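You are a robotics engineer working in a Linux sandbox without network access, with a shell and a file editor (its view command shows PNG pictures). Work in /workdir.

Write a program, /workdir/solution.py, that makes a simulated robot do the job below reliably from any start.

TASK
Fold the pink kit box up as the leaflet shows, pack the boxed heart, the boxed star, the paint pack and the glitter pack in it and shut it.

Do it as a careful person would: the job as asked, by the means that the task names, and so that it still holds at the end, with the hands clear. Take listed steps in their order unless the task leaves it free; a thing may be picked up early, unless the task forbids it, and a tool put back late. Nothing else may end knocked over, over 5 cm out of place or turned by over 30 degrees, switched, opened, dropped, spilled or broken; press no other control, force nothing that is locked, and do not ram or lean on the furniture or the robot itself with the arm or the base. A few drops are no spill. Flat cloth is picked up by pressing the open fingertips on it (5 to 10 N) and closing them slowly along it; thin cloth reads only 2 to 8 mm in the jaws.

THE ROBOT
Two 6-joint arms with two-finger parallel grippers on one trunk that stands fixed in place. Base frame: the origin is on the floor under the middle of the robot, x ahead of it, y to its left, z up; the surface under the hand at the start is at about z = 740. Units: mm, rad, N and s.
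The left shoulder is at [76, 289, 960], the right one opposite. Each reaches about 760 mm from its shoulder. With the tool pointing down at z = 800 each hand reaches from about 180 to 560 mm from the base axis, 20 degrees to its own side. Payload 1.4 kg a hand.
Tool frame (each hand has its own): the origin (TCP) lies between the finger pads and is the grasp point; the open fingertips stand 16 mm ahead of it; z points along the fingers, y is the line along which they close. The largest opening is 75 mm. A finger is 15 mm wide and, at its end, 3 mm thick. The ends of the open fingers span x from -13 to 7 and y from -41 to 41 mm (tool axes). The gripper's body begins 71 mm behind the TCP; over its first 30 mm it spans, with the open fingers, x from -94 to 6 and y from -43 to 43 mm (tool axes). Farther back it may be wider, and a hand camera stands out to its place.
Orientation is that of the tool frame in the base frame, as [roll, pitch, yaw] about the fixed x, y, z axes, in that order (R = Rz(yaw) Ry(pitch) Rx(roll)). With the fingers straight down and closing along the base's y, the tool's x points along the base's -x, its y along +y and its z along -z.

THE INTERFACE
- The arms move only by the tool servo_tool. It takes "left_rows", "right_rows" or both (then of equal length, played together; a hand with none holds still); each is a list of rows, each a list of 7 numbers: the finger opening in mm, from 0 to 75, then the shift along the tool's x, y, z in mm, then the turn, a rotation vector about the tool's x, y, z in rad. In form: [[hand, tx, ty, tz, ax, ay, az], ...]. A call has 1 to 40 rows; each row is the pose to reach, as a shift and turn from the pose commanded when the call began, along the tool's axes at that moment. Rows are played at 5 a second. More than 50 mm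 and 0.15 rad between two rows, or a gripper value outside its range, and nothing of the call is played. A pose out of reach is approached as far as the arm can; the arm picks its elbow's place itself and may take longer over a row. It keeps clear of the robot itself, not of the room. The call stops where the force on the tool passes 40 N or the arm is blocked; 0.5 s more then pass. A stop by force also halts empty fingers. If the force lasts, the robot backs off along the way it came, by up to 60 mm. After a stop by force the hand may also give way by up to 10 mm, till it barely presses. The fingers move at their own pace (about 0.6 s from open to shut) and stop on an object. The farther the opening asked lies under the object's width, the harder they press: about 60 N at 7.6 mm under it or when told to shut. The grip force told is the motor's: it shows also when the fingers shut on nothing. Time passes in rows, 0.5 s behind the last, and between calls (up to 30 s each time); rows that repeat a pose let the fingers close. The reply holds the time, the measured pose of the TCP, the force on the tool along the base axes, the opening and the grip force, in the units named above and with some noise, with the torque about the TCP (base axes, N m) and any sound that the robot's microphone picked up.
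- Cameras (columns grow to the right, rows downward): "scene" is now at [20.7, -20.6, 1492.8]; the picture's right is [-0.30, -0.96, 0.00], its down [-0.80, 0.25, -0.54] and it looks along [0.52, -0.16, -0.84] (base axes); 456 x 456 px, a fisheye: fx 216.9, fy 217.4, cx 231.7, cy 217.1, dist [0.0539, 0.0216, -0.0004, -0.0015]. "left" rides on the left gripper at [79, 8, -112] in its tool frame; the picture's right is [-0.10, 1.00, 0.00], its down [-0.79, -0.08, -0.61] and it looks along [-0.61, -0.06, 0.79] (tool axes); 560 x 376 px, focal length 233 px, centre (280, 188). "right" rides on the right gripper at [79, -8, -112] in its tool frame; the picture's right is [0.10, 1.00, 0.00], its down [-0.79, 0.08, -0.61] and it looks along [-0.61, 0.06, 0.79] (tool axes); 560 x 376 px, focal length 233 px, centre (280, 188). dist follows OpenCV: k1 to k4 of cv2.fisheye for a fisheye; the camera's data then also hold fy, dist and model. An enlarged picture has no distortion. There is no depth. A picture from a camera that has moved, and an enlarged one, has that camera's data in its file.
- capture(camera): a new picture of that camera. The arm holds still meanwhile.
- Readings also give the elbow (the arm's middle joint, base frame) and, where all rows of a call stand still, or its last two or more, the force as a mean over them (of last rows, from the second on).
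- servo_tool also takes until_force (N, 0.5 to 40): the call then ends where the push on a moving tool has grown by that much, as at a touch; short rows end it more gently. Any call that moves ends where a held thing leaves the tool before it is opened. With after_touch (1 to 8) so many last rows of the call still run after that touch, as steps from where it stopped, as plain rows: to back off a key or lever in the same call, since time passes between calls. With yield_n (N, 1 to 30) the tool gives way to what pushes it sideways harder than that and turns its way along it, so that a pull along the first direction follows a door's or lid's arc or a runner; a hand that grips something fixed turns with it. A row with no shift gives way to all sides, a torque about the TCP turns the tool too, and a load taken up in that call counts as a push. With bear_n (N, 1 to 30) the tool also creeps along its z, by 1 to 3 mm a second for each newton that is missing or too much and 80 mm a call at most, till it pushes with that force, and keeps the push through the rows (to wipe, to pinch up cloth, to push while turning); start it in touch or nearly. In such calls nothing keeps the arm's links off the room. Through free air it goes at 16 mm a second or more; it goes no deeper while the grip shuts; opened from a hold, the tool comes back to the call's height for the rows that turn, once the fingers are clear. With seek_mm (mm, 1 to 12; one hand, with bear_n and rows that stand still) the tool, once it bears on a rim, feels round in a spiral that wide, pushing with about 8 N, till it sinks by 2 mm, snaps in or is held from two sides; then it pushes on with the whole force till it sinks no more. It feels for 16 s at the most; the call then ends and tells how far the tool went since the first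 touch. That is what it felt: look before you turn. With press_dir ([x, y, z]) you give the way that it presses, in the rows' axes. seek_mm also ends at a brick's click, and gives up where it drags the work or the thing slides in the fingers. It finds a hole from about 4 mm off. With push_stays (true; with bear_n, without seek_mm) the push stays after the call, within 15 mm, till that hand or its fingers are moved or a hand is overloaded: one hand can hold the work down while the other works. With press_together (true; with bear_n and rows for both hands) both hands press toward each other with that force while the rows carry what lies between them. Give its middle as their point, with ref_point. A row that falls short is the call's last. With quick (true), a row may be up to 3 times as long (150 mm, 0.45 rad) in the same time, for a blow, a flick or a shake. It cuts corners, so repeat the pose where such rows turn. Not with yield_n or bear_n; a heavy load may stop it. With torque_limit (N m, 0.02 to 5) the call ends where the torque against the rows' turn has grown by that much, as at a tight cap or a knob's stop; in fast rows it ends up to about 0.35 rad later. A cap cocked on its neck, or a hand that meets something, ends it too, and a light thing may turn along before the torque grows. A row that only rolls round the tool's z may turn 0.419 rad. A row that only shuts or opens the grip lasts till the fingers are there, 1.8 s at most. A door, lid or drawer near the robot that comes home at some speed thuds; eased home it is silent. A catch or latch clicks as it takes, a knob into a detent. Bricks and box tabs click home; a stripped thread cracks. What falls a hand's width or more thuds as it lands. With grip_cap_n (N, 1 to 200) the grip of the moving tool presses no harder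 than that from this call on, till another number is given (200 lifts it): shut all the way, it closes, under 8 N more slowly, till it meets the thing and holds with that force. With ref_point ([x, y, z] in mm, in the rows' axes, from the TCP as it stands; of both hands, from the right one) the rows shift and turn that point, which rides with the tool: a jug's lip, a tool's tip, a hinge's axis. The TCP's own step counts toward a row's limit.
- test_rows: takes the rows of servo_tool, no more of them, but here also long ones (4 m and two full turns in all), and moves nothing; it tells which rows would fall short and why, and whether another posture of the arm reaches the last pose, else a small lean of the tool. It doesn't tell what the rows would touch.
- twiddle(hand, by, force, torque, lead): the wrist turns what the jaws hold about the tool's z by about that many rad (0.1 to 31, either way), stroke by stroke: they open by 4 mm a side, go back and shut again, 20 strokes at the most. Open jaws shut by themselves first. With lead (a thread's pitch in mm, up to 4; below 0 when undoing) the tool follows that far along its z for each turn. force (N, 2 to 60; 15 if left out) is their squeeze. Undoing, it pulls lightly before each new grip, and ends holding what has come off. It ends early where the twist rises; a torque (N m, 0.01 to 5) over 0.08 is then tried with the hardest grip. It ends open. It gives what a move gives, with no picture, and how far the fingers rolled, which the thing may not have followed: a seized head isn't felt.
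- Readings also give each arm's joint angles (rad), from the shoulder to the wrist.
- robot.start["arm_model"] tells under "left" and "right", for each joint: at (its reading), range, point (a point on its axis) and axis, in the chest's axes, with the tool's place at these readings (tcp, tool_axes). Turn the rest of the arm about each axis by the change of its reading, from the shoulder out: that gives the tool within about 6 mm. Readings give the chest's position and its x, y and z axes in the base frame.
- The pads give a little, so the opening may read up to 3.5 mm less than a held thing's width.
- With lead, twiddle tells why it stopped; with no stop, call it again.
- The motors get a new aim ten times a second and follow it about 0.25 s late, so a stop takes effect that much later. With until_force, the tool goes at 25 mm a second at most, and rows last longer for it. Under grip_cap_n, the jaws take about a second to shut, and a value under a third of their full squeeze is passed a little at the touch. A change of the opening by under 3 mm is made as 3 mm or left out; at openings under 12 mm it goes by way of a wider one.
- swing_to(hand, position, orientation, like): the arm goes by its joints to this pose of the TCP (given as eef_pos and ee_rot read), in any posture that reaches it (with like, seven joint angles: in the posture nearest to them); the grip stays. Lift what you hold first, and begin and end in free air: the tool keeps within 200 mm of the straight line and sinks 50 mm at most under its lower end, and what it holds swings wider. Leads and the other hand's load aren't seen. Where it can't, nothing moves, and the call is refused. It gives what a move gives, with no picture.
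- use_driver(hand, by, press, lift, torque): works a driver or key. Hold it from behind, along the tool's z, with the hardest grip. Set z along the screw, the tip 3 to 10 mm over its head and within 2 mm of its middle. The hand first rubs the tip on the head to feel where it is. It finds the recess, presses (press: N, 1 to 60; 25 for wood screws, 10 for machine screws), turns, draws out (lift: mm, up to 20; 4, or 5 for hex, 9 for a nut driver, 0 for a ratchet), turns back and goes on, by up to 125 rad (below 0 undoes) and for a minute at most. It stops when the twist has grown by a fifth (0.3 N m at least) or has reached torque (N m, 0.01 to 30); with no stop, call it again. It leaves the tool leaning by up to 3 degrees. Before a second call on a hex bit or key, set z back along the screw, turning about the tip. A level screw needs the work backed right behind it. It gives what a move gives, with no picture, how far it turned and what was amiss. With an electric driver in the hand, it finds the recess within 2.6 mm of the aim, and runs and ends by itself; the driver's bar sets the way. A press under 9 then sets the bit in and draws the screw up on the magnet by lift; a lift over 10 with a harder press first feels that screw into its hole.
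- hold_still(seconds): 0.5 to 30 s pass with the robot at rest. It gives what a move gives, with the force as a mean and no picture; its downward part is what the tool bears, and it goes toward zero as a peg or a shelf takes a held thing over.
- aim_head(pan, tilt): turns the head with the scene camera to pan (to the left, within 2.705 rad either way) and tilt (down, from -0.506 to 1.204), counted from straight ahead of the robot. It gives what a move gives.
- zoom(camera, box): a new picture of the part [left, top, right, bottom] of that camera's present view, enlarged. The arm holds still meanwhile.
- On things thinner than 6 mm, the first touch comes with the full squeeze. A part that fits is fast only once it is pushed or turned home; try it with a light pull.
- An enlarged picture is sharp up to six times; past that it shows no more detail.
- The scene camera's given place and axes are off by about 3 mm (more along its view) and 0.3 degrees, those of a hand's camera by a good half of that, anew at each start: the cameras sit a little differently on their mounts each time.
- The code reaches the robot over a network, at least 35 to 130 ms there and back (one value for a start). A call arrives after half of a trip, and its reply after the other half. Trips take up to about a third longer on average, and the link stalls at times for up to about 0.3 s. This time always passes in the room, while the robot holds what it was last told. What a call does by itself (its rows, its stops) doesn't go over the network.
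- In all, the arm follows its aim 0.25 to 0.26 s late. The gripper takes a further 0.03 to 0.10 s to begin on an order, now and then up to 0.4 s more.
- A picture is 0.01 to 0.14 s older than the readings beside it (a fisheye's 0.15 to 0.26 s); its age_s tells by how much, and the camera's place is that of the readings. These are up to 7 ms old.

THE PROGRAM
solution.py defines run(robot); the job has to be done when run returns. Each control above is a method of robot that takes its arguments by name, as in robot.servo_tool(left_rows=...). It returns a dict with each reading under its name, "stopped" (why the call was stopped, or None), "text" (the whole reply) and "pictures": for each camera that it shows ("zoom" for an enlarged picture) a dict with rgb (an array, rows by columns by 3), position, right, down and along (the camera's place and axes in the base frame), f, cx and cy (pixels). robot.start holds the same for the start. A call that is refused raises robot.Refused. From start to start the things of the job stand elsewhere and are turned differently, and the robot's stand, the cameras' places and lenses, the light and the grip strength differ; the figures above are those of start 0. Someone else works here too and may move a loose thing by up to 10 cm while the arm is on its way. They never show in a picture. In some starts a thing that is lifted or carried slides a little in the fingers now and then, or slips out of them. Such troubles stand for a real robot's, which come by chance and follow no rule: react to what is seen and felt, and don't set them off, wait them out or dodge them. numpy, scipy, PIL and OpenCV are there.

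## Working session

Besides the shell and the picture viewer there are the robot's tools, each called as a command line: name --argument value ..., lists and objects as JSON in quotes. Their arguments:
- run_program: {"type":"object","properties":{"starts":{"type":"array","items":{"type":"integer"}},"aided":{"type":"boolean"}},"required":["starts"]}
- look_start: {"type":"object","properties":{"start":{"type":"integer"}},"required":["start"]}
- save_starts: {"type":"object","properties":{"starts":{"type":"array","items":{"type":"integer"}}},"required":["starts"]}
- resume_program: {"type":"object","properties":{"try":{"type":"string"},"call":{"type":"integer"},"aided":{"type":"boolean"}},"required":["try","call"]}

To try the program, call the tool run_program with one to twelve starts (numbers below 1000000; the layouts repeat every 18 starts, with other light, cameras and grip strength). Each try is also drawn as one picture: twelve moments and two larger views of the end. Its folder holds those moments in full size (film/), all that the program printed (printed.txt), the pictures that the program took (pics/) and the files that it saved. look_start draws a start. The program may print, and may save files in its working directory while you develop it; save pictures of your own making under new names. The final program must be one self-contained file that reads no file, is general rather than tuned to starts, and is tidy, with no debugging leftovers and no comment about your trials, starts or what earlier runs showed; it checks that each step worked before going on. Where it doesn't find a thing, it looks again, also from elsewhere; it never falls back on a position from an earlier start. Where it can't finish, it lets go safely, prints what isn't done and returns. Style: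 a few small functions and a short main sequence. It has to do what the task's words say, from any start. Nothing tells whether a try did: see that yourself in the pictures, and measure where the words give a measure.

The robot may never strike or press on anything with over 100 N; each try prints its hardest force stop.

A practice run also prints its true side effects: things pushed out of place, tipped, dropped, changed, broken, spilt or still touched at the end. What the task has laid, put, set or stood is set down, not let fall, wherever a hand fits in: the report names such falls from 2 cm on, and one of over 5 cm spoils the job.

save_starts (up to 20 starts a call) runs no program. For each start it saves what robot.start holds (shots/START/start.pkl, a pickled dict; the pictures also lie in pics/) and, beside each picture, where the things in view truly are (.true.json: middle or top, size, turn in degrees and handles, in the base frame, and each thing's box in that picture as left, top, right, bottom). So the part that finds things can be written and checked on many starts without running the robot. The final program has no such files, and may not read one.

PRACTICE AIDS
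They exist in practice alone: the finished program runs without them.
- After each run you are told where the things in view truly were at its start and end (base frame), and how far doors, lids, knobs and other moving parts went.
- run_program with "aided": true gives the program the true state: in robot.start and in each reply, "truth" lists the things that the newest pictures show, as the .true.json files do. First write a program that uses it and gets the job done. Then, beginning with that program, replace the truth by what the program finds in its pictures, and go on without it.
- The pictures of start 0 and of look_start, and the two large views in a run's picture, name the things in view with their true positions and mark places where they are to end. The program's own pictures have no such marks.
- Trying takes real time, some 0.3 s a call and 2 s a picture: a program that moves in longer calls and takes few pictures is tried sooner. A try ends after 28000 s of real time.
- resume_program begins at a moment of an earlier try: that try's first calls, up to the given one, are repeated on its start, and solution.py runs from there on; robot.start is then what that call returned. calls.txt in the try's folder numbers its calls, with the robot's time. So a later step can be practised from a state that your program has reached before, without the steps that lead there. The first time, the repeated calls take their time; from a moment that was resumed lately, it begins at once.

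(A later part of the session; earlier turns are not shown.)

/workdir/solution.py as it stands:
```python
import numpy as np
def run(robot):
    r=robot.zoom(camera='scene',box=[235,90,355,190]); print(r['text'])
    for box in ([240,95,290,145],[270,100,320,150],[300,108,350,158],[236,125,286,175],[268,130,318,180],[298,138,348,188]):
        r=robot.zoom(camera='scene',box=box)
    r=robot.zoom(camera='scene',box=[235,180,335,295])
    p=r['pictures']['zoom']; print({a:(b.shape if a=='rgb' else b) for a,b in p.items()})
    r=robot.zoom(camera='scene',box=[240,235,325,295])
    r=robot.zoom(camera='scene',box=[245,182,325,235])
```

run_program --starts '[9]' --aided true

```text
start 9: the program ran to its end; ended at 1 s after 10 calls; force stops 0; side effects: none; picture: runs/002_start9/film.png
truly, at the start (base frame, mm): pink kit box middle [346.0, -91.0, 741.0], turned -84.0 degrees; boxed heart middle [474.0, 109.0, 748.0], turned -154.0 degrees; pink kit box inside top [348.0, -91.0, 743.0], turned -84.0 degrees; boxed star middle [569.0, 128.0, 748.0], turned -19.0 degrees; paint pack middle [273.0, -337.0, 748.0], turned -90.0 degrees; glitter pack middle [379.0, -300.0, 748.0], turned 113.0 degrees; pink kit box right side middle [357.0, -200.0, 741.0], turned to 0.0 degrees (shut 90.0, open 0.0); pink kit box right front ear middle [271.0, -208.0, 741.0], turned to -0.0 degrees (shut 90.0, open 0.0); pink kit box right back ear middle [440.0, -191.0, 741.0], turned to 0.0 degrees (shut 90.0, open 0.0); pink kit box front wall middle [262.0, -100.0, 741.0], turned to -0.0 degrees (shut 90.0, open 0.0); pink kit box wall top middle [236.0, -102.0, 741.0], turned to -0.0 degrees (shut 90.0, open 0.0); pink kit box inner wall middle [211.0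, -105.0, 741.0], turned to -0.0 degrees (shut 90.0, open 0.0); pink kit box right lid wing middle [521.0, -173.0, 741.0], turned to 0.0 degrees (shut 90.0, open 0.0); pink kit box back wall middle [430.0, -83.0, 741.0], turned to -0.0 degrees (shut 90.0, open 0.0); pink kit box lid middle [509.0, -75.0, 741.0], turned to -0.0 degrees (shut 90.0, open 0.0); pink kit box left side middle [335.0, 17.0, 741.0], turned to 0.0 degrees (shut 90.0, open 0.0)
truly, at the end (base frame, mm): pink kit box middle [346.0, -91.0, 741.0], turned -84.0 degrees; boxed heart middle [474.0, 109.0, 748.0], turned -154.0 degrees; pink kit box inside top [348.0, -91.0, 743.0], turned -84.0 degrees; boxed star middle [569.0, 128.0, 748.0], turned -19.0 degrees; paint pack middle [273.0, -337.0, 748.0], turned -90.0 degrees; glitter pack middle [379.0, -300.0, 748.0], turned 113.0 degrees; pink kit box right side middle [357.0, -200.0, 741.0], turned to 0.0 degrees (shut 90.0, open 0.0); pink kit box right front ear middle [271.0, -208.0, 741.0], turned to -0.0 degrees (shut 90.0, open 0.0); pink kit box right back ear middle [440.0, -191.0, 741.0], turned to 0.0 degrees (shut 90.0, open 0.0); pink kit box front wall middle [262.0, -100.0, 741.0], turned to -0.0 degrees (shut 90.0, open 0.0); pink kit box wall top middle [236.0, -102.0, 741.0], turned to -0.0 degrees (shut 90.0, open 0.0); pink kit box inner wall middle [211.0, -105.0, 741.0], turned to -0.0 degrees (shut 90.0, open 0.0); pink kit box right lid wing middle [521.0, -173.0, 741.0], turned to 0.0 degrees (shut 90.0, open 0.0); pink kit box back wall middle [430.0, -83.0, 741.0], turned to -0.0 degrees (shut 90.0, open 0.0); pink kit box lid middle [509.0, -75.0, 741.0], turned to -0.0 degrees (shut 90.0, open 0.0); pink kit box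 left side middle [335.0, 17.0, 741.0], turned to 0.0 degrees (shut 90.0, open 0.0)
truly, parts that move: pink kit box right side turns from 90 (shut) to 0 (open) degrees: 0 at the start, 0 to 0 on the way, 0 at the end; pink kit box right front ear turns from 90 (shut) to 0 (open) degrees: -0 at the start, -0 to -0 on the way, -0 at the end; pink kit box right back ear turns from 90 (shut) to 0 (open) degrees: 0 at the start, 0 to 0 on the way, 0 at the end; pink kit box front wall turns from 90 (shut) to 0 (open) degrees: -0 at the start, -0 to -0 on the way, -0 at the end; pink kit box wall top turns from 90 (shut) to 0 (open) degrees: -0 at the start, -0 to -0 on the way, -0 at the end; pink kit box inner wall turns from 90 (shut) to 0 (open) degrees: -0 at the start, -0 to -0 on the way, -0 at the end; pink kit box right lid wing turns from 90 (shut) to 0 (open) degrees: 0 at the start, 0 to 0 on the way, 0 at the end; pink kit box back wall turns from 90 (shut) to 0 (open) degrees: -0 at the start, -0 to -0 on the way, -0 at the end
3.09 times; it has an f, cx and cy of its own
{'position': array([  16. ,   17.6, 1487.4]), 'right': array([ 0.2735, -0.9619,  0.    ]), 'down': array([-0.8488, -0.2413, -0.4705]), 'along': array([ 0.4526,  0.1287, -0.8824]), 'f': 785.1, 'cx': 14.5, 'cy': 144.1, 'age_s': 0.179, 'rgb': (456, 456, 3)}
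```

```bash
cd /workdir; ls -R runs | head -60; cat runs/002_start9/printed.txt; cat runs/002_start9/calls.txt; python3 -c "
from PIL import Image
import glob
fs=sorted(glob.glob('runs/002_start9/pics/*zoom*.png'))
print(fs)
W=Image.new('RGB',(4*456,3*456))
for i,f in enumerate(fs):
    W.paste(Image.open(f),((i%4)*456,(i//4)*456))
W.save('v/a.png')
"
```

```text
runs:
002_start9

runs/002_start9:
calls.txt
film
film.png
pics
printed.txt
solution.py

runs/002_start9/film:
00_0s.png
01_0s.png
02_0s.png
03_0s.png
04_0s.png
05_0s.png
06_1s.png
07_1s.png
08_1s.png
09_1s.png
10_1s.png
11_1s.png

runs/002_start9/pics:
000_left.json
000_left.png
000_right.json
000_right.png
000_scene.json
000_scene.png
001_zoom.json
001_zoom.png
002_zoom.json
002_zoom.png
003_zoom.json
003_zoom.png
004_zoom.json
004_zoom.png
005_zoom.json
005_zoom.png
006_zoom.json
006_zoom.png
007_zoom.json
007_zoom.png
008_zoom.json
008_zoom.png
009_zoom.json
009_zoom.png
010_zoom.json
010_zoom.png
3.09 times; it has an f, cx and cy of its own
{'position': array([  16. ,   17.6, 1487.4]), 'right': array([ 0.2735, -0.9619,  0.    ]), 'down': array([-0.8488, -0.2413, -0.4705]), 'along': array([ 0.4526,  0.1287, -0.8824]), 'f': 785.1, 'cx': 14.5, 'cy': 144.1, 'age_s': 0.179, 'rgb': (456, 456, 3)}
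1 0.1 s zoom
2 0.2 s zoom
3 0.2 s zoom
4 0.3 s zoom
5 0.4 s zoom
6 0.5 s zoom
7 0.6 s zoom
8 0.7 s zoom
9 0.7 s zoom
10 0.8 s zoom
['runs/002_start9/pics/001_zoom.png', 'runs/002_start9/pics/002_zoom.png', 'runs/002_start9/pics/003_zoom.png', 'runs/002_start9/pics/004_zoom.png', 'runs/002_start9/pics/005_zoom.png', 'runs/002_start9/pics/006_zoom.png', 'runs/002_start9/pics/007_zoom.png', 'runs/002_start9/pics/008_zoom.png', 'runs/002_start9/pics/009_zoom.png', 'runs/002_start9/pics/010_zoom.png']
```

View /workdir/v/a.png

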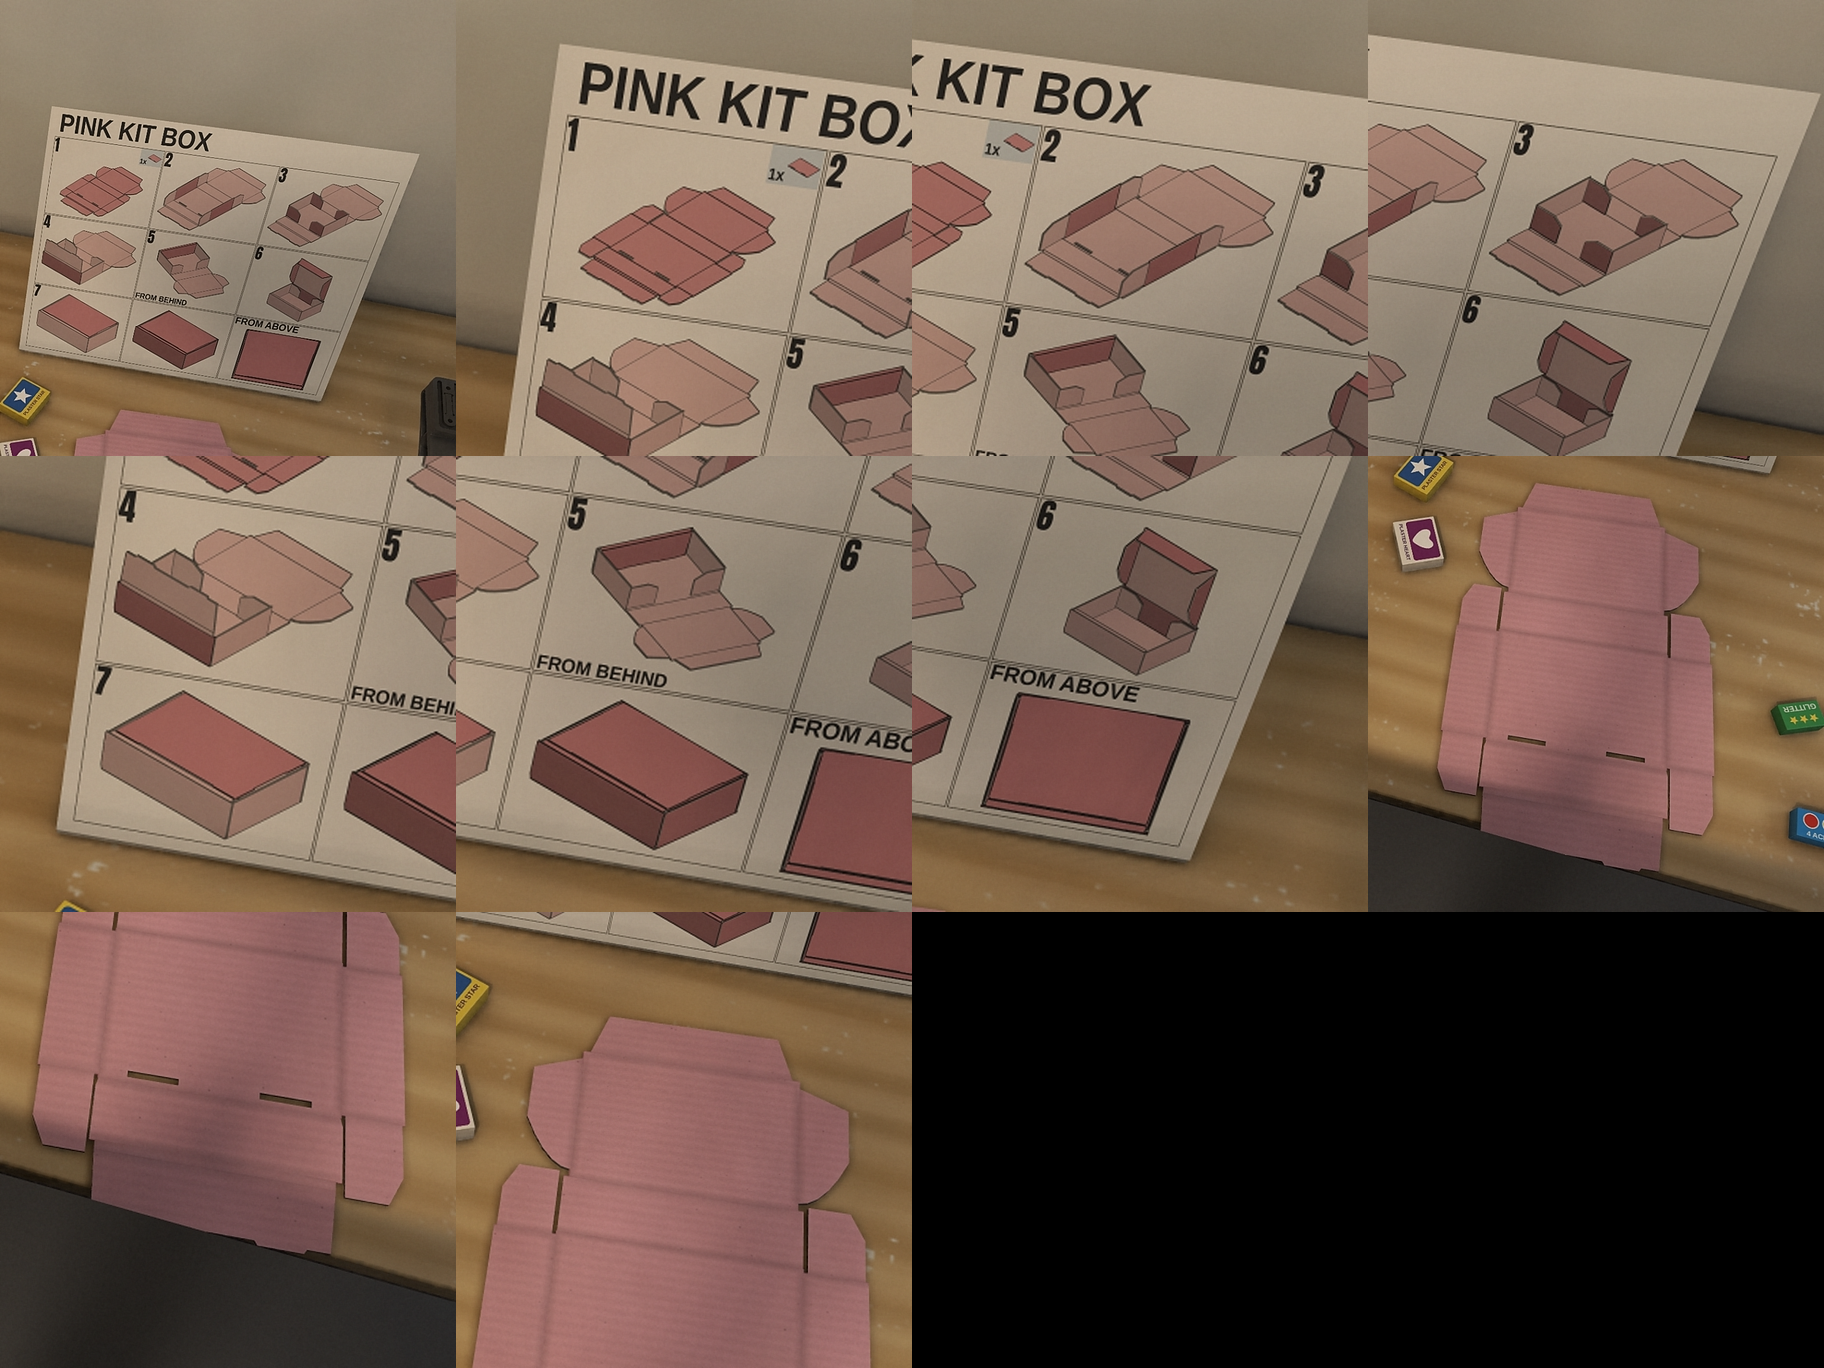

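```bash
cd /workdir
cat > lib0.py <<'E'
import numpy as np, pickle, time
from scipy.spatial.transform import Rotation as Rot, Slerp
def rz(a): return Rot.from_euler('z',a).as_matrix()
class Arm:
    def __init__(s,robot,side):
        s.robot,s.side=robot,side; s.read(robot.start); s.p,s.R=s.mp.copy(),s.mR.copy(); s.g=min(75,s.op)
    def read(s,r):
        s.mp=np.array(r[s.side+'_eef_pos'],float); s.mR=Rot.from_euler('xyz',r[s.side+'_ee_rot']).as_matrix()
        s.op=r[s.side+'_opening']; s.f=np.array(r[s.side+'_force']); s.q=np.array(r[s.side+'_joint angles'])
    def rows(s,way):
        return [[float(g),*map(float,s.R.T@(p-s.p)),*map(float,Rot.from_matrix(s.R.T@R).as_rotvec())] for p,R,g in way]
    def line(s,p,R=None,g=None,step=30,turn=0.13,frm=None):
        p0,R0,g0=frm or (s.p,s.R,s.g)
        p=np.array(p,float); R=R0 if R is None else R; g=g0 if g is None else g
        w=Rot.from_matrix(R0.T@R).as_rotvec()
        n=int(max(1,np.ceil(np.linalg.norm(p-p0)/step),np.ceil(np.linalg.norm(w)/turn)))
        return [(p0+(p-p0)*k/n,R0@Rot.from_rotvec(w*k/n).as_matrix(),g) for k in range(1,n+1)]
E
cat lib0.py > solution.py; cat >> solution.py <<'E'
def run(robot):
    L,R=Arm(robot,'left'),Arm(robot,'right')
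    log=[]
    def play(a,way,**k):
        r=robot.servo_tool(**{a.side+'_rows':a.rows(way)},**k); a.p,a.R,a.g=way[-1]
        L.read(r);R.read(r)
        print(a.side,'t',r['time_s'],'cmd',a.p.round(1),'err',(a.mp-a.p).round(1),'rot',np.degrees(Rot.from_matrix(a.mR@a.R.T).as_rotvec()).round(1),'F',a.f,r['stopped'],list(r['pictures']))
        return r
    def shot(c):
        r=robot.capture(camera=c); log.append(r); return r
    D=np.diag([-1.,1,-1])
    r=play(R,R.line([330,-330,980],D))
    print(r['text']); print({k:v for k,v in r.items() if k not in('text','pictures')})
    r=play(L,L.line([330,330,980],D))
    robot.aim_head(pan=0.0,tilt=1.1)
    shot('scene')
    for b in ([180,160,290,270],[190,215,240,265],[230,215,280,265],[190,170,240,220],[230,170,280,220],[205,140,265,200]):
        log.append(robot.zoom(camera='scene',box=b))
    for p,yaw in (([400,0,980],0),([400,0,880],0),([330,-60,860],0.8),([450,-60,860],-0.8),([400,-100,880],1.57),([300,0,900],0)):
        play(R,R.line(p,rz(yaw)@D)); shot('right')
    side=np.array([[0,0,1.],[0,-1,0],[1,0,0]]).T
    for Rm,g in ((Rot.from_euler('x',1.4).as_matrix()@D,75),(Rot.from_euler('x',1.4).as_matrix()@D,0),(Rot.from_euler('x',1.4).as_matrix()@rz(1.57)@D,0)):
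        play(R,R.line([330,0,1050],Rm,g)); play(R,R.line(R.p))
        shot('scene')
        log.append(robot.zoom(camera='scene',box=[200,130,340,270]))
    pickle.dump(log,open('log.pkl','wb'))
E
```

```text
(no output)
```

run_program --starts '[8]' --aided true

```text
start 8: the program ran to its end; ended at 35 s after 34 calls; force stops 0; side effects: none; picture: runs/003_start8/film.png
truly, at the start (base frame, mm): pink kit box middle [373.0, 9.0, 741.0], turned -87.0 degrees; boxed heart middle [361.0, 209.0, 748.0], turned 75.0 degrees; pink kit box inside top [375.0, 9.0, 743.0], turned -87.0 degrees; boxed star middle [572.0, 210.0, 748.0], turned -112.0 degrees; paint pack middle [297.0, -260.0, 748.0], turned 64.0 degrees; glitter pack middle [399.0, -236.0, 748.0], turned -81.0 degrees; pink kit box right front ear middle [292.0, -105.0, 741.0], turned to -0.0 degrees (shut 90.0, open 0.0); pink kit box right side middle [379.0, -100.0, 741.0], turned to 0.0 degrees (shut 90.0, open 0.0); pink kit box front wall middle [289.0, 4.0, 741.0], turned to -0.0 degrees (shut 90.0, open 0.0); pink kit box wall top middle [263.0, 3.0, 741.0], turned to -0.0 degrees (shut 90.0, open 0.0); pink kit box inner wall middle [238.0, 2.0, 741.0], turned to 0.0 degrees (shut 90.0, open 0.0); pink kit box right back ear middle [463.0, -96.0, 741.0], turned to 0.0 degrees (shut 90.0, open 0.0); pink kit box back wall middle [458.0, 13.0, 741.0], turned to -0.0 degrees (shut 90.0, open 0.0); pink kit box right lid wing middle [544.0, -81.0, 741.0], turned to 0.0 degrees (shut 90.0, open 0.0); pink kit box left front ear middle [281.0, 113.0, 741.0], turned to -0.0 degrees (shut 90.0, open 0.0); pink kit box left side middle [368.0, 118.0, 741.0], turned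 to 0.0 degrees (shut 90.0, open 0.0)
truly, at the end (base frame, mm): pink kit box middle [373.0, 9.0, 741.0], turned -87.0 degrees; boxed heart middle [361.0, 209.0, 748.0], turned 75.0 degrees; pink kit box inside top [375.0, 9.0, 743.0], turned -87.0 degrees; boxed star middle [572.0, 210.0, 748.0], turned -112.0 degrees; paint pack middle [297.0, -260.0, 748.0], turned 64.0 degrees; glitter pack middle [399.0, -236.0, 748.0], turned -81.0 degrees; pink kit box right front ear middle [292.0, -105.0, 741.0], turned to -0.0 degrees (shut 90.0, open 0.0); pink kit box right side middle [379.0, -100.0, 741.0], turned to 0.0 degrees (shut 90.0, open 0.0); pink kit box front wall middle [289.0, 4.0, 741.0], turned to -0.0 degrees (shut 90.0, open 0.0); pink kit box wall top middle [263.0, 3.0, 741.0], turned to -0.0 degrees (shut 90.0, open 0.0); pink kit box left side middle [368.0, 118.0, 741.0], turned to 0.0 degrees (shut 90.0, open 0.0); pink kit box inner wall middle [238.0, 2.0, 741.0], turned to 0.0 degrees (shut 90.0, open 0.0); pink kit box left front ear middle [281.0, 113.0, 741.0], turned to -0.0 degrees (shut 90.0, open 0.0); pink kit box left back ear middle [451.0, 122.0, 741.0], turned to 0.0 degrees (shut 90.0, open 0.0); pink kit box right back ear middle [463.0, -96.0, 741.0], turned to 0.0 degrees (shut 90.0, open 0.0); pink kit box back wall middle [458.0, 13.0, 741.0], turned to -0.0 degrees (shut 90.0, open 0.0)
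truly, parts that move: pink kit box right front ear turns from 90 (shut) to 0 (open) degrees: -0 at the start, -0 to -0 on the way, -0 at the end; pink kit box right side turns from 90 (shut) to 0 (open) degrees: 0 at the start, 0 to 0 on the way, 0 at the end; pink kit box front wall turns from 90 (shut) to 0 (open) degrees: -0 at the start, -0 to -0 on the way, -0 at the end; pink kit box wall top turns from 90 (shut) to 0 (open) degrees: -0 at the start, -0 to -0 on the way, -0 at the end; pink kit box inner wall turns from 90 (shut) to 0 (open) degrees: 0 at the start, 0 to 0 on the way, 0 at the end; pink kit box right back ear turns from 90 (shut) to 0 (open) degrees: 0 at the start, 0 to 0 on the way, 0 at the end; pink kit box back wall turns from 90 (shut) to 0 (open) degrees: -0 at the start, -0 to -0 on the way, -0 at the end; pink kit box right lid wing turns from 90 (shut) to 0 (open) degrees: 0 at the start, 0 to 0 on the way, 0 at the end
 {'name': 'pink kit box front wall', 'centre': [289.0, 4.0, 741.0], 'moves': 'turns', 'axis': [-0.05, 1.0, 0.0], 'pivot': [312.0, 5.0, 741.0], 'now': -0.0, 'shut_open': [90.0, 0.0]}, {'name': 'pink kit box wall top', 'centre': [263.0, 3.0, 741.0], 'moves': 'turns', 'axis': [-0.05, 1.0, 0.0], 'pivot': [267.0, 3.0, 741.0], 'now': -0.0, 'shut_open': [90.0, 0.0]}, {'name': 'pink kit box inner wall', 'centre': [238.0, 2.0, 741.0], 'handles': [[224.0, 1.0, 741.0]], 'moves': 'turns', 'axis': [-0.05, 1.0, 0.0], 'pivot': [260.0, 3.0, 741.0], 'now': 0.0, 'shut_open': [90.0, 0.0]}, {'name': 'long wall', 'centre': [438.0, -665.0, 762.0], 'size': [210.0, 10.0, 44.0], 'yaw': -92.0, 'tilt': 0, 'foot_top_z': [740.0, 784.0]}, {'name': 'pink kit box left front ear', 'centre': [281.0, 113.0, 741.0], 'handles': [[259.0, 103.0, 741.0]], 'moves':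 'turns', 'axis': [-0.05, 1.0, 0.0], 'pivot': [310.0, 115.0, 741.0], 'now': -0.0, 'shut_open': [90.0, 0.0]}, {'name': 'pink kit box left side', 'centre': [368.0, 118.0, 741.0], 'moves': 'turns', 'axis': [1.0, 0.05, 0.0], 'pivot': [369.0, 95.0, 741.0], 'now': 0.0, 'shut_open': [90.0, 0.0]}]}
left t 3.5 cmd [330. 330. 980.] err [-2.5 -1.  -0.5] rot [-0.1 -0.   0. ] F [-3.1 -0.5 -0.7] None []
right t 8.7 cmd [400.   0. 980.] err [-16.6 -75.9  -0.7] rot [0.5 0.  0.1] F [-2.5 -1.2 -2.6] None []
right t 10.3 cmd [400.   0. 880.] err [-13.9 -71.3   3.3] rot [ 0.7 -0.6  0.2] F [ 0.1 -0.9  1.2] None []
right t 12.5 cmd [330. -60. 860.] err [-14.7 -72.6  -3. ] rot [-0.1  0.2 -0.7] F [ 2.7  3.3 -0.7] None []
right t 16.1 cmd [450. -60. 860.] err [-15.3 -72.2   0.8] rot [ 0.  -0.4  0.4] F [2.7 0.9 0.7] None []
right t 20.8 cmd [ 400. -100.  880.] err [-15.1 -72.4  -2.8] rot [-0.  -0.1 -0.5] F [3.5 1.5 0.7] None []
right t 24.2 cmd [300.   0. 900.] err [-15.9 -74.3  -1. ] rot [ 0.3 -0.  -0.1] F [2.4 1.1 0.4] None []
right t 27.2 cmd [ 330.    0. 1050.] err [-15.9 -71.   -1.3] rot [-0.4 -0.3 -0.1] F [2.7 0.1 0.7] None []
right t 28.1 cmd [ 330.    0. 1050.] err [-16.9 -71.1  -2. ] rot [-0.3 -0.2 -0.2] F [ 0.6 -0.5  0.6] None []
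right t 29.7 cmd [ 330.    0. 1050.] err [-18.4 -71.4  -1.4] rot [-0.  0. -0.] F [-0.2  0.6 -0.5] None []
right t 30.5 cmd [ 330.    0. 1050.] err [-18.3 -71.4  -1.3] rot [-0.  0. -0.] F [-0.4  0.2 -1.1] None []
right t 34.1 cmd [ 330.    0. 1050.] err [-16.7 -73.4  -0.2] rot [ 0.2 -0.  -0.1] F [ 0.6 -1.4  1.6] None []
right t 35.0 cmd [ 330.    0. 1050.] err [-16.8 -73.4  -0.6] rot [ 0.2 -0.  -0.1] F [ 0.8 -0.4  0.1] None []
```

```bash
cd /workdir; cut -c1-400 runs/003_start8/printed.txt | head -30; ls runs/003_start8 runs/003_start8/pics | tr '\n' ' '; python3 -c "
from PIL import Image
import glob
fs=sorted(glob.glob('runs/003_start8/pics/*.png'))[3:]
W=Image.new('RGB',(5*400,4*400))
for i,f in enumerate(fs):
    im=Image.open(f); im.thumbnail((400,400)); W.paste(im,((i%5)*400,(i//5)*400))
W.save('v/a.png')
"
```

```text
right t 1.9 cmd [ 330. -330.  980.] err [0.2 2.1 0.2] rot [-0.2  0.2 -0. ] F [-1.7  1.4 -2.1] None []
time_s: 1.9
left_eef_pos: [265.8, 456.6, 988.5]
left_ee_rot: [3.133, -0.004, 3.142]
left_force: [0.4, 0.5, 0.1]
left_ft_torque: [0.03, 0.0, -0.01]
left_opening: 75.0
left_grip_force: 0.1
left_joint angles: [-0.557, 0.086, 0.0, 1.703, 1.351, 1.58, -0.555]
left_elbow: [95.8, 322.0, 1223.0]
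right_eef_pos: [330.2, -327.9, 980.2]
right_ee_rot: [-3.138, -0.003, 3.141]
right_force: [-1.7, 1.4, -2.1]
right_ft_torque: [-0.02, 0.0, -0.03]
right_opening: 75.0
right_grip_force: 0.0
right_joint angles: [-0.087, 0.168, 0.0, 1.642, 1.335, 1.574, -0.087]
right_elbow: [124.2, -305.9, 1220.0]
right joints allow a turn about the tool's z of: [2.269, -2.094]
chest position: [-0.0, -0.2, 960.0]
chest axes: [[1.0, 0.0, 0.0], [0.0, 1.0, 0.0], [0.0, 0.0, 1.0]]
head pan, tilt: [-0.38, 1.133]
{'stopped': None, 'time_s': 1.9, 'left_eef_pos': [265.8, 456.6, 988.5], 'left_ee_rot': [3.133, -0.004, 3.142], 'left_force': [0.4, 0.5, 0.1], 'left_ft_torque': [0.03, 0.0, -0.01], 'left_opening': 75.0, 'left_grip_force': 0.1, 'left_joint angles': [-0.557, 0.086, 0.0, 1.703, 1.351, 1.58, -0.555], 'left_elbow': [95.8, 322.0, 1223.0], 'right_eef_pos': [330.2, -327.9, 980.2], 'right_ee_rot': [-3.138, 
left t 3.5 cmd [330. 330. 980.] err [-2.5 -1.  -0.5] rot [-0.1 -0.   0. ] F [-3.1 -0.5 -0.7] None []
right t 8.7 cmd [400.   0. 980.] err [-16.6 -75.9  -0.7] rot [0.5 0.  0.1] F [-2.5 -1.2 -2.6] None []
right t 10.3 cmd [400.   0. 880.] err [-13.9 -71.3   3.3] rot [ 0.7 -0.6  0.2] F [ 0.1 -0.9  1.2] None []
right t 12.5 cmd [330. -60. 860.] err [-14.7 -72.6  -3. ] rot [-0.1  0.2 -0.7] F [ 2.7  3.3 -0.7] None []
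right t 16.1 cmd [450. -60. 860.] err [-15.3 -72.2   0.8] rot [ 0.  -0.4  0.4] F [2.7 0.9 0.7] None []
right t 20.8 cmd [ 400. -100.  880.] err [-15.1 -72.4  -2.8] rot [-0.  -0.1 -0.5] F [3.5 1.5 0.7] None []
right t 24.2 cmd [300.   0. 900.] err [-15.9 -74.3  -1. ] rot [ 0.3 -0.  -0.1] F [2.4 1.1 0.4] None []
runs/003_start8: calls.txt film film.png log.pkl pics printed.txt solution.py  runs/003_start8/pics: 000_left.json 000_left.png 000_right.json 000_right.png 000_scene.json 000_scene.png 004_scene.json 004_scene.png 005_zoom.json 005_zoom.png 006_zoom.json 006_zoom.png 007_zoom.json 007_zoom.png 008_zoom.json 008_zoom.png 009_zoom.json 009_zoom.png 010_zoom.json 010_zoom.png 012_right.json 012_right.png 015_right.json 015_right.png 017_right.json 017_right.png 020_right.json 020_right.png 022_right.json 022_right.png 025_right.json 025_right.png 028_scene.json 028_scene.png 029_zoom.json 029_zoom.png 032_scene.json 032_scene.png 033_zoom.json 033_zoom.png 036_scene.json 036_scene.png 037_zoom.json 037_zoom.png 
```

View /workdir/v/a.png

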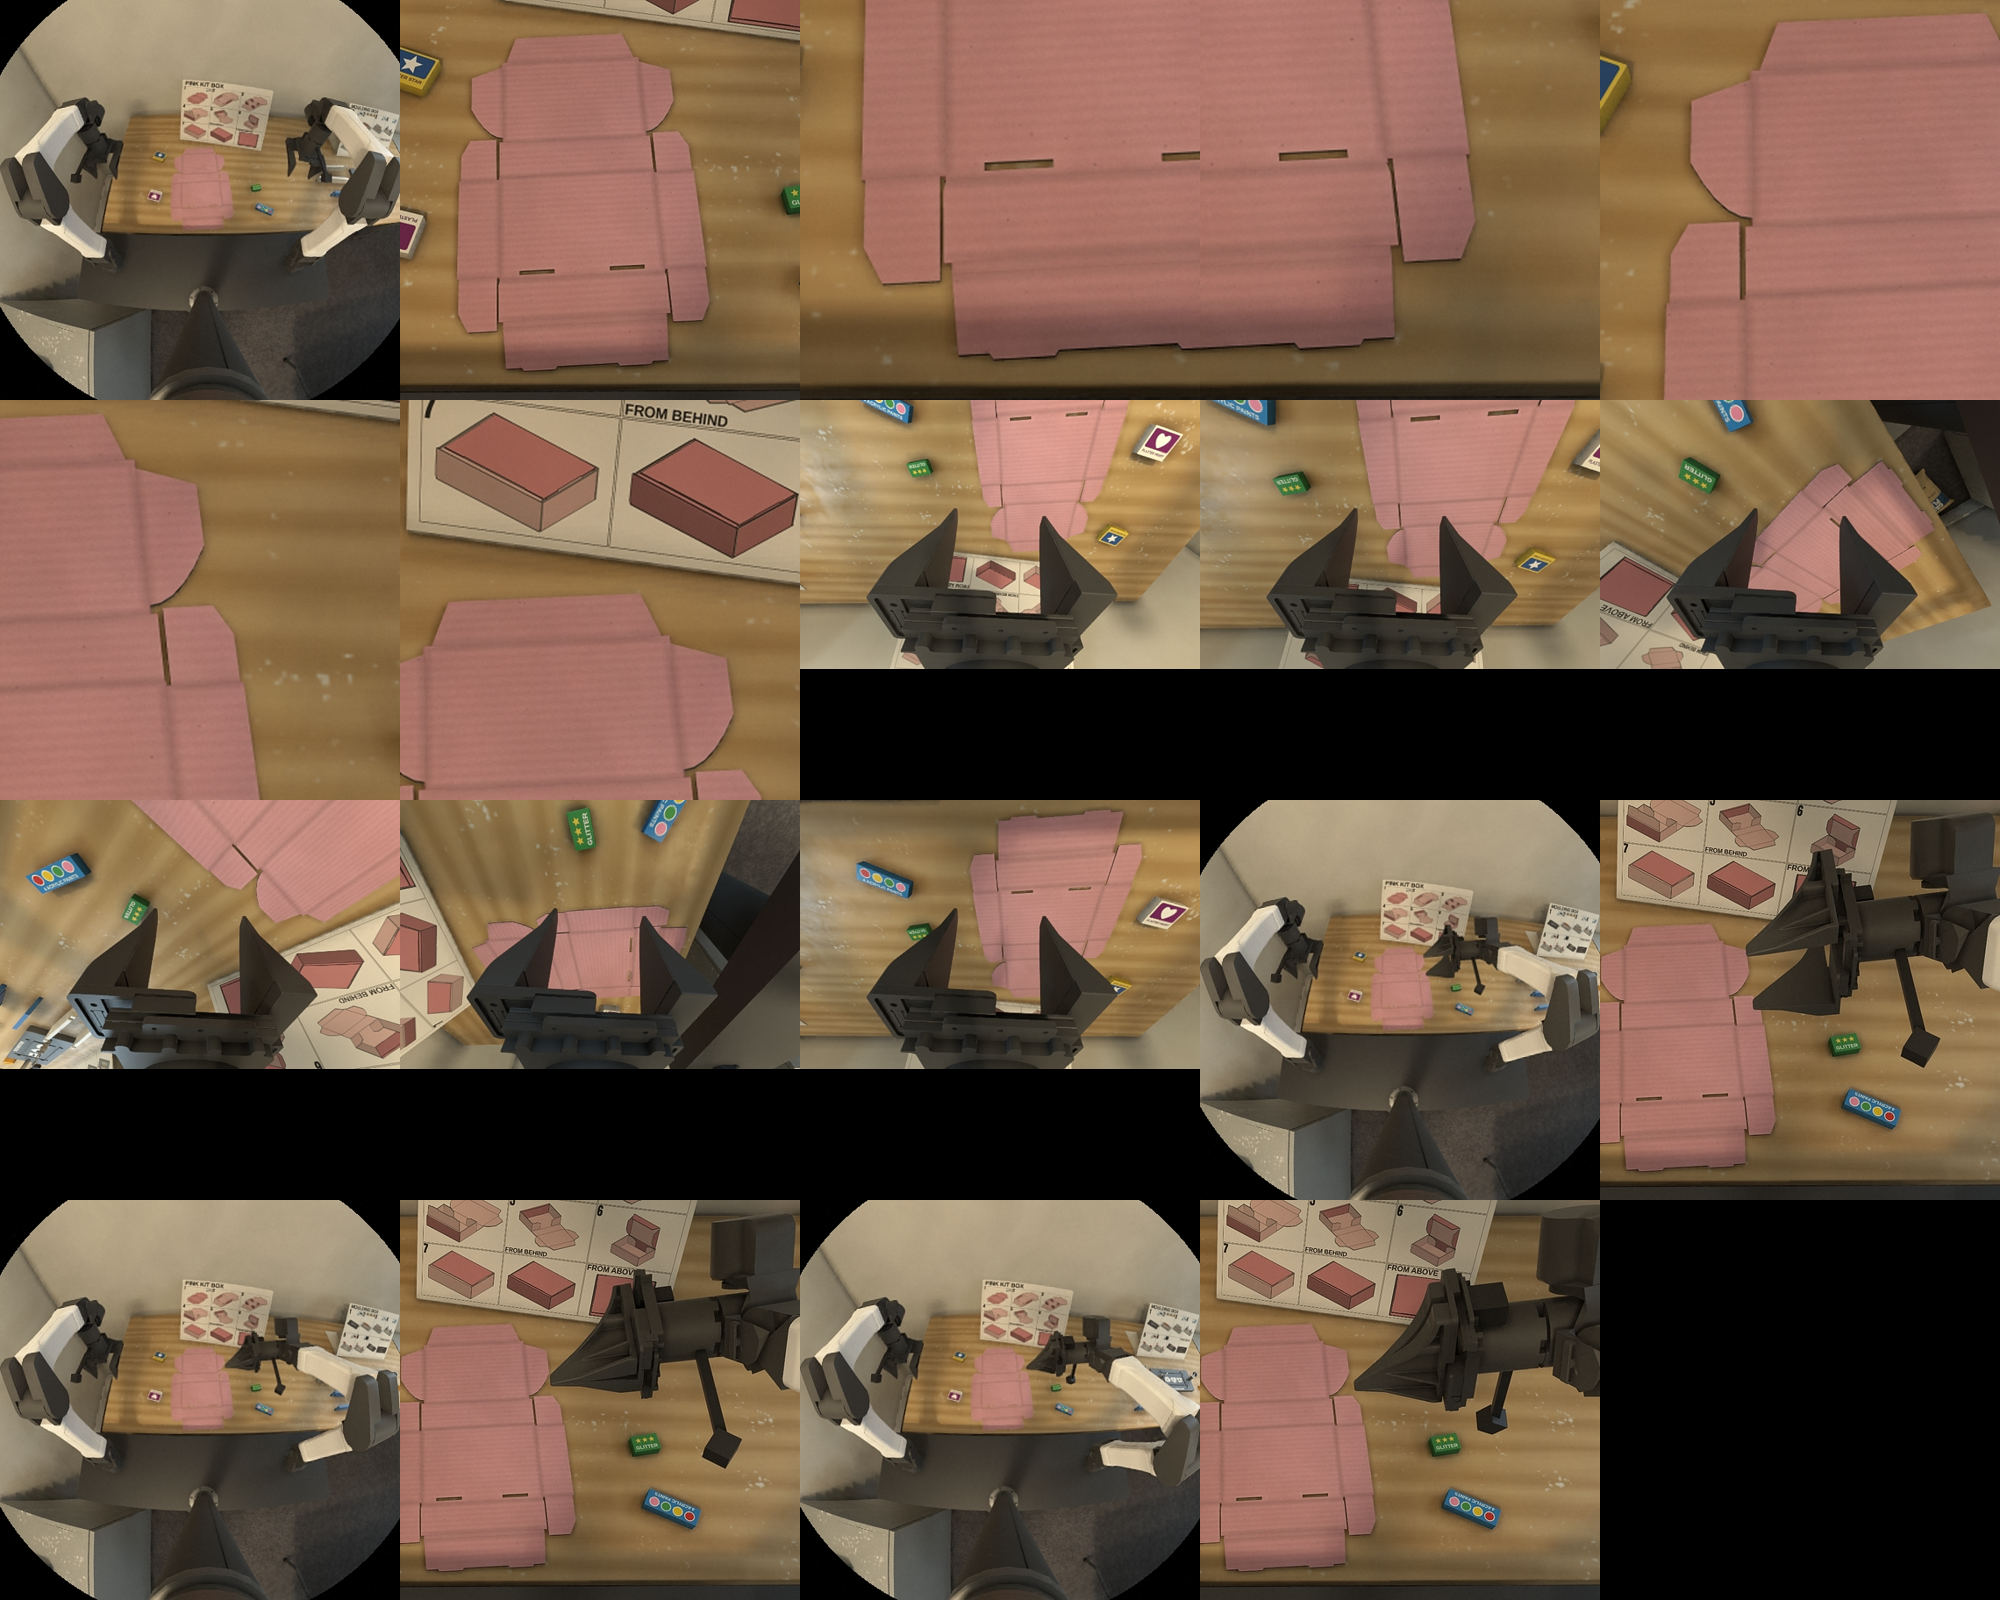

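```bash
cd /workdir; cat runs/003_start8/calls.txt | head -14; cat > rect.py <<'E'
import numpy as np, cv2, pickle
def proj(p,X):
    d=X-p['position']; c=np.stack([d@p['right'],d@p['down'],d@p['along']],-1)
    return np.stack([p['cx']+p['f']*c[...,0]/c[...,2],p['cy']+p['f']*c[...,1]/c[...,2]],-1)
def rect(p,c,yaw,z=743,xr=(-150,150),yr=(-180,280),s=3):
    xs=np.arange(xr[0]*s,xr[1]*s)/s; ys=np.arange(yr[1]*s,yr[0]*s,-1)/s
    X,Y=np.meshgrid(xs,ys); ca,sa=np.cos(yaw),np.sin(yaw)
    P=np.stack([c[0]+ca*X-sa*Y,c[1]+sa*X+ca*Y,np.full_like(X,z)],-1)
    uv=(proj(p,P)-0.5).astype(np.float32)
    return cv2.remap(p['rgb'],uv[...,0],uv[...,1],cv2.INTER_CUBIC)
if __name__=='__main__':
    log=pickle.load(open('runs/003_start8/log.pkl','rb'))
    out=None
    for r in log[1:7]:
        im=rect(r['pictures']['zoom'],(373,9),np.radians(-87.2))
        if out is None: out=im
        else:
            m=cv2.erode((im.max(2)>0).astype(np.uint8),np.ones((9,9)))>0; out[m]=im[m]
    np.save('v/blank.npy',out)
    o=out.copy()
    for x in range(-150,151,50): cv2.putText(o,str(x),((x+150)*3,15),0,0.5,(255,255,255)); cv2.line(o,((x+150)*3,0),((x+150)*3,25),(255,255,255))
    for y in range(-150,280,50): cv2.putText(o,str(y),(0,(280-y)*3),0,0.5,(255,255,255)); cv2.line(o,(0,(280-y)*3),(25,(280-y)*3),(255,255,255))
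    cv2.imwrite('v/a.png',o[...,::-1])
    lab=cv2.cvtColor(cv2.GaussianBlur(out,(5,5),0),cv2.COLOR_RGB2LAB).astype(int)
    m=((lab[...,1]-128)-0.6*(lab[...,2]-128)>2).astype(np.uint8)
    cs,h=cv2.findContours(m,cv2.RETR_CCOMP,cv2.CHAIN_APPROX_NONE)
    for c in sorted(cs,key=cv2.contourArea)[::-1][:5]:
        a=cv2.approxPolyDP(c,2.5,True)[:,0]
        print([(round(float(u/3-150),1),round(float(280-v/3),1)) for u,v in a])
E
python3 rect.py
```

```text
1 1.9 s servo_tool
2 3.5 s servo_tool
3 5.0 s aim_head
4 5.1 s capture
5 5.2 s zoom
6 5.4 s zoom
7 5.5 s zoom
8 5.7 s zoom
9 5.8 s zoom
10 6.0 s zoom
11 8.7 s servo_tool
12 8.8 s capture
13 10.3 s servo_tool
14 10.4 s capture
[(62.7, 261.3), (-66.7, 260.3), (-78.0, 225.3), (-80.0, 223.3), (-82.3, 223.7), (-84.3, 222.3), (-85.0, 216.3), (-119.3, 202.7), (-120.3, 201.3), (-119.7, 155.7), (-105.3, 131.0), (-97.0, 122.0), (-90.3, 117.7), (-84.7, 116.3), (-83.3, 112.3), (-84.0, 110.7), (-87.0, 109.3), (-86.7, 65.3), (-88.3, 62.0), (-90.0, 62.7), (-90.7, 113.0), (-119.7, 113.7), (-130.0, 93.7), (-129.7, 62.3), (-131.7, 60.0), (-130.7, -56.0), (-128.7, -58.3), (-128.3, -94.7), (-118.0, -114.3), (-89.3, -114.0), (-89.3, -59.3), (-88.0, -56.7), (-86.7, -57.7), (-87.0, -104.0), (-82.7, -106.3), (-79.7, -149.0), (-78.3, -153.7), (-64.3, -153.3), (-61.3, -156.3), (-39.7, -157.0), (-31.3, -156.3), (-28.0, -153.3), (31.3, -153.0), (34.3, -156.3), (64.3, -155.3), (66.7, -152.7), (81.7, -152.3), (84.7, -106.0), (86.0, -104.0), (88.3, -104.0), (89.3, -102.0), (89.0, -63.7), (87.7, -59.7), (89.3, -55.3), (90.7, -56.7), (91.3, -112.3), (120.3, -112.3), (130.0, -93.7), (130.0, -58.3), (132.0, -54.3), (131.3, 61.7), (129.0, 67.7), (129.3, 95.3), (118.7, 115.3), (89.7, 114.7), (89.7, 64.3), (87.7, 63.3), (86.0, 68.7), (86.3, 107.7), (85.7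, 111.3), (83.3, 111.7), (82.3, 113.3), (83.0, 117.3), (88.0, 118.7), (94.7, 122.7), (104.0, 132.3), (117.3, 156.3), (118.3, 159.7), (118.0, 202.3), (115.7, 204.7), (82.0, 218.0), (81.7, 223.3), (80.3, 224.7), (76.7, 225.0), (75.0, 227.0), (65.0, 258.3)]
[(-65.7, -51.0), (-64.3, -49.7), (-29.7, -49.3), (-28.3, -50.7), (-28.3, -53.3), (-29.7, -54.3), (-59.3, -54.7), (-64.7, -54.3)]
[(29.7, -50.0), (38.7, -48.7), (65.7, -48.7), (66.7, -52.3), (61.3, -53.7), (31.0, -53.7)]
[(44.0, -156.0), (45.0, -156.0)]
[(-10.0, -153.3)]
```

View /workdir/v/a.png

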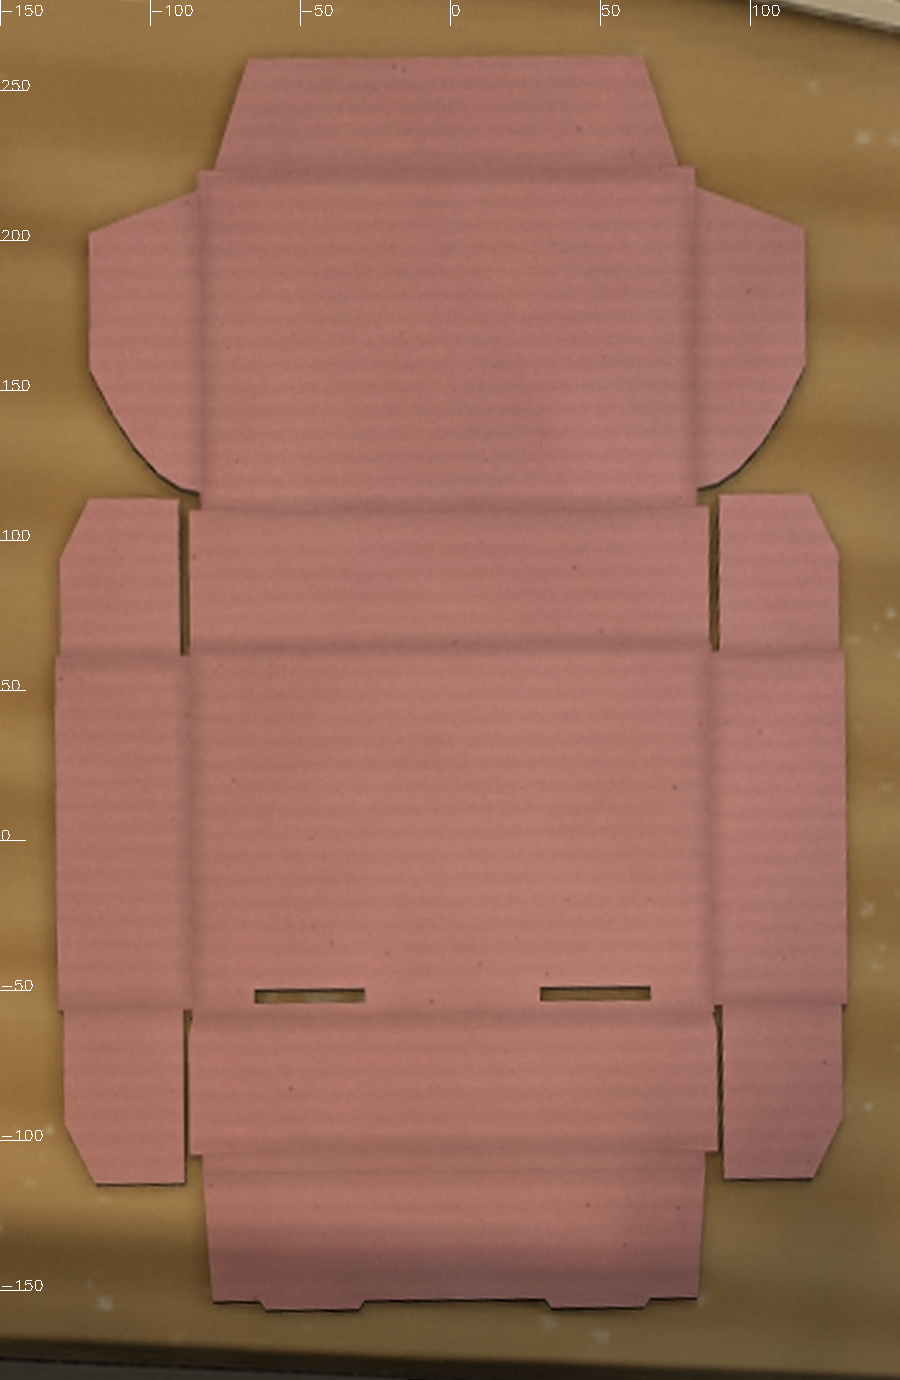

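```bash
cd /workdir; cat > rec.py <<'E'

class Rec:
    """dev-only recorder"""
    def __init__(s,robot):
        s.r=robot; s.start=robot.start; s.Refused=robot.Refused; s.log=[('start',{},robot.start)]
    def __getattr__(s,n):
        f=getattr(s.r,n)
        def call(**k):
            r=f(**k); s.log.append((n,k,r)); return r
        return call
    def save(s):
        import pickle; pickle.dump(s.log,open('log.pkl','wb'))
E
cat > kin.py <<'E'
import numpy as np
from scipy.spatial.transform import Rotation as Rot
J=[0,1,3,4,5,6]
def rod(a,t):
    K=np.array([[0,-a[2],a[1]],[a[2],0,-a[0]],[-a[1],a[0],0]]); return np.eye(3)+np.sin(t)*K+(1-np.cos(t))*K@K
class Kin:
    def __init__(s,start,side):
        m=start['arm_model'][side]; c=np.array(start['chest position']); A=np.array(start['chest axes']).T
        s.at=np.array(m['at'])[J]; s.lim=np.array(m['range'])[J]
        s.pt=np.array(m['point'])[J]@A.T+c; s.ax=np.array(m['axis'])[J]@A.T; s.ax/=np.linalg.norm(s.ax,axis=1)[:,None]
        s.tcp=A@np.array(m['tcp'])+c; s.R0=Rot.from_matrix(A@np.array(m['tool_axes']).T).as_matrix()
    def fk(s,q):
        R=np.eye(3); t=np.zeros(3); P=[];A=[]
        for a,p,d in zip(s.ax,s.pt,q-s.at):
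            P.append(R@p+t); A.append(R@a)
            Q=rod(a,d); t=t+R@(p-Q@p); R=R@Q
        return R@s.tcp+t,R@s.R0,np.array(P),np.array(A)
    def jac(s,q):
        p,R,P,A=s.fk(q); return p,R,np.vstack([np.cross(A,p-P).T,A.T])
    def ik(s,p,R,q=None):
        q=(s.at if q is None else q).copy()
        for _ in range(60):
            p0,R0,Jm=s.jac(q); e=np.r_[p-p0,200*Rot.from_matrix(R@R0.T).as_rotvec()]
            if np.linalg.norm(e)<0.05: break
            Jm[3:]*=200; d=np.linalg.solve(Jm.T@Jm+100*np.eye(6),Jm.T@e)
            q=np.clip(q+d*min(1,0.4/np.abs(d).max()),s.lim[:,0],s.lim[:,1])
        return q,np.linalg.norm(e)
E
cat lib0.py kin.py rec.py > solution.py; cat >> solution.py <<'E'
def run(robot):
    robot=Rec(robot)
    try: main(robot)
    finally: robot.save()
def main(robot):
    L,R=Arm(robot,'left'),Arm(robot,'right')
    def play(a,way,**k):
        for i in range(0,len(way),40):
            w=way[i:i+40]
            r=robot.servo_tool(**{a.side+'_rows':a.rows(w)},**k); a.p,a.R,a.g=w[-1]
            L.read(r);R.read(r)
            if np.linalg.norm(a.mp-a.p)>12:
                print('short',len(robot.log),(a.mp-a.p).round(),r['text'][:200]); a.p,a.R=a.mp.copy(),a.mR.copy(); break
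        return r
    D=np.diag([-1.,1,-1])
    box=[t for t in robot.start['truth'] if t['name']=='pink kit box'][0]; c=np.array(box['centre'])
    play(R,R.line([330,-350,980],D,0)); play(L,L.line([330,350,980],D,0))
    robot.aim_head(pan=0.0,tilt=1.1)
    robot.zoom(camera='scene',box=[170,150,300,280])
    rng=np.random.default_rng(int(c[0]))
    for a,sg in((R,-1),(L,1)):
        K=Kin(robot.start,a.side); n=0
        while n<22:
            yaw=rng.uniform(-1.8,1.8); az=rng.uniform(0,6.28); tl=rng.uniform(0,0.9)
            Rm=Rot.from_rotvec([tl*np.cos(az),tl*np.sin(az),0]).as_matrix()@rz(yaw)@D
            p=c+[rng.uniform(-130,130),rng.uniform(-170,170),rng.uniform(70,170)]
            cam=p+Rm@[79,0,-112]; v=Rm@[-0.3,0,0.95]
            if v[2]>-0.5 or np.linalg.norm((cam+v*(743-cam[2])/v[2]-c)[:2])>60: continue
            q,e=K.ik(p,Rm,a.q[J])
            if e>1 or np.min(np.minimum(q-K.lim[:,0],K.lim[:,1]-q))<0.12: continue
            play(a,a.line(p,Rm,step=40)); robot.capture(camera=a.side); n+=1
        play(a,a.line([330,sg*350,980],D))
    for Rm,g in ((Rot.from_euler('x',1.57).as_matrix()@D,0),(Rot.from_euler('x',1.57).as_matrix()@rz(1.0)@D,0),(Rot.from_euler('x',1.57).as_matrix()@rz(-.57)@D,0),(Rot.from_euler('x',1.57).as_matrix()@rz(1.0)@D,40)):
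        play(R,R.line([300,40,1050],Rm,g)); play(R,R.line(R.p))
        robot.zoom(camera='scene',box=[190,130,330,270])
E
```

```text
(no output)
```

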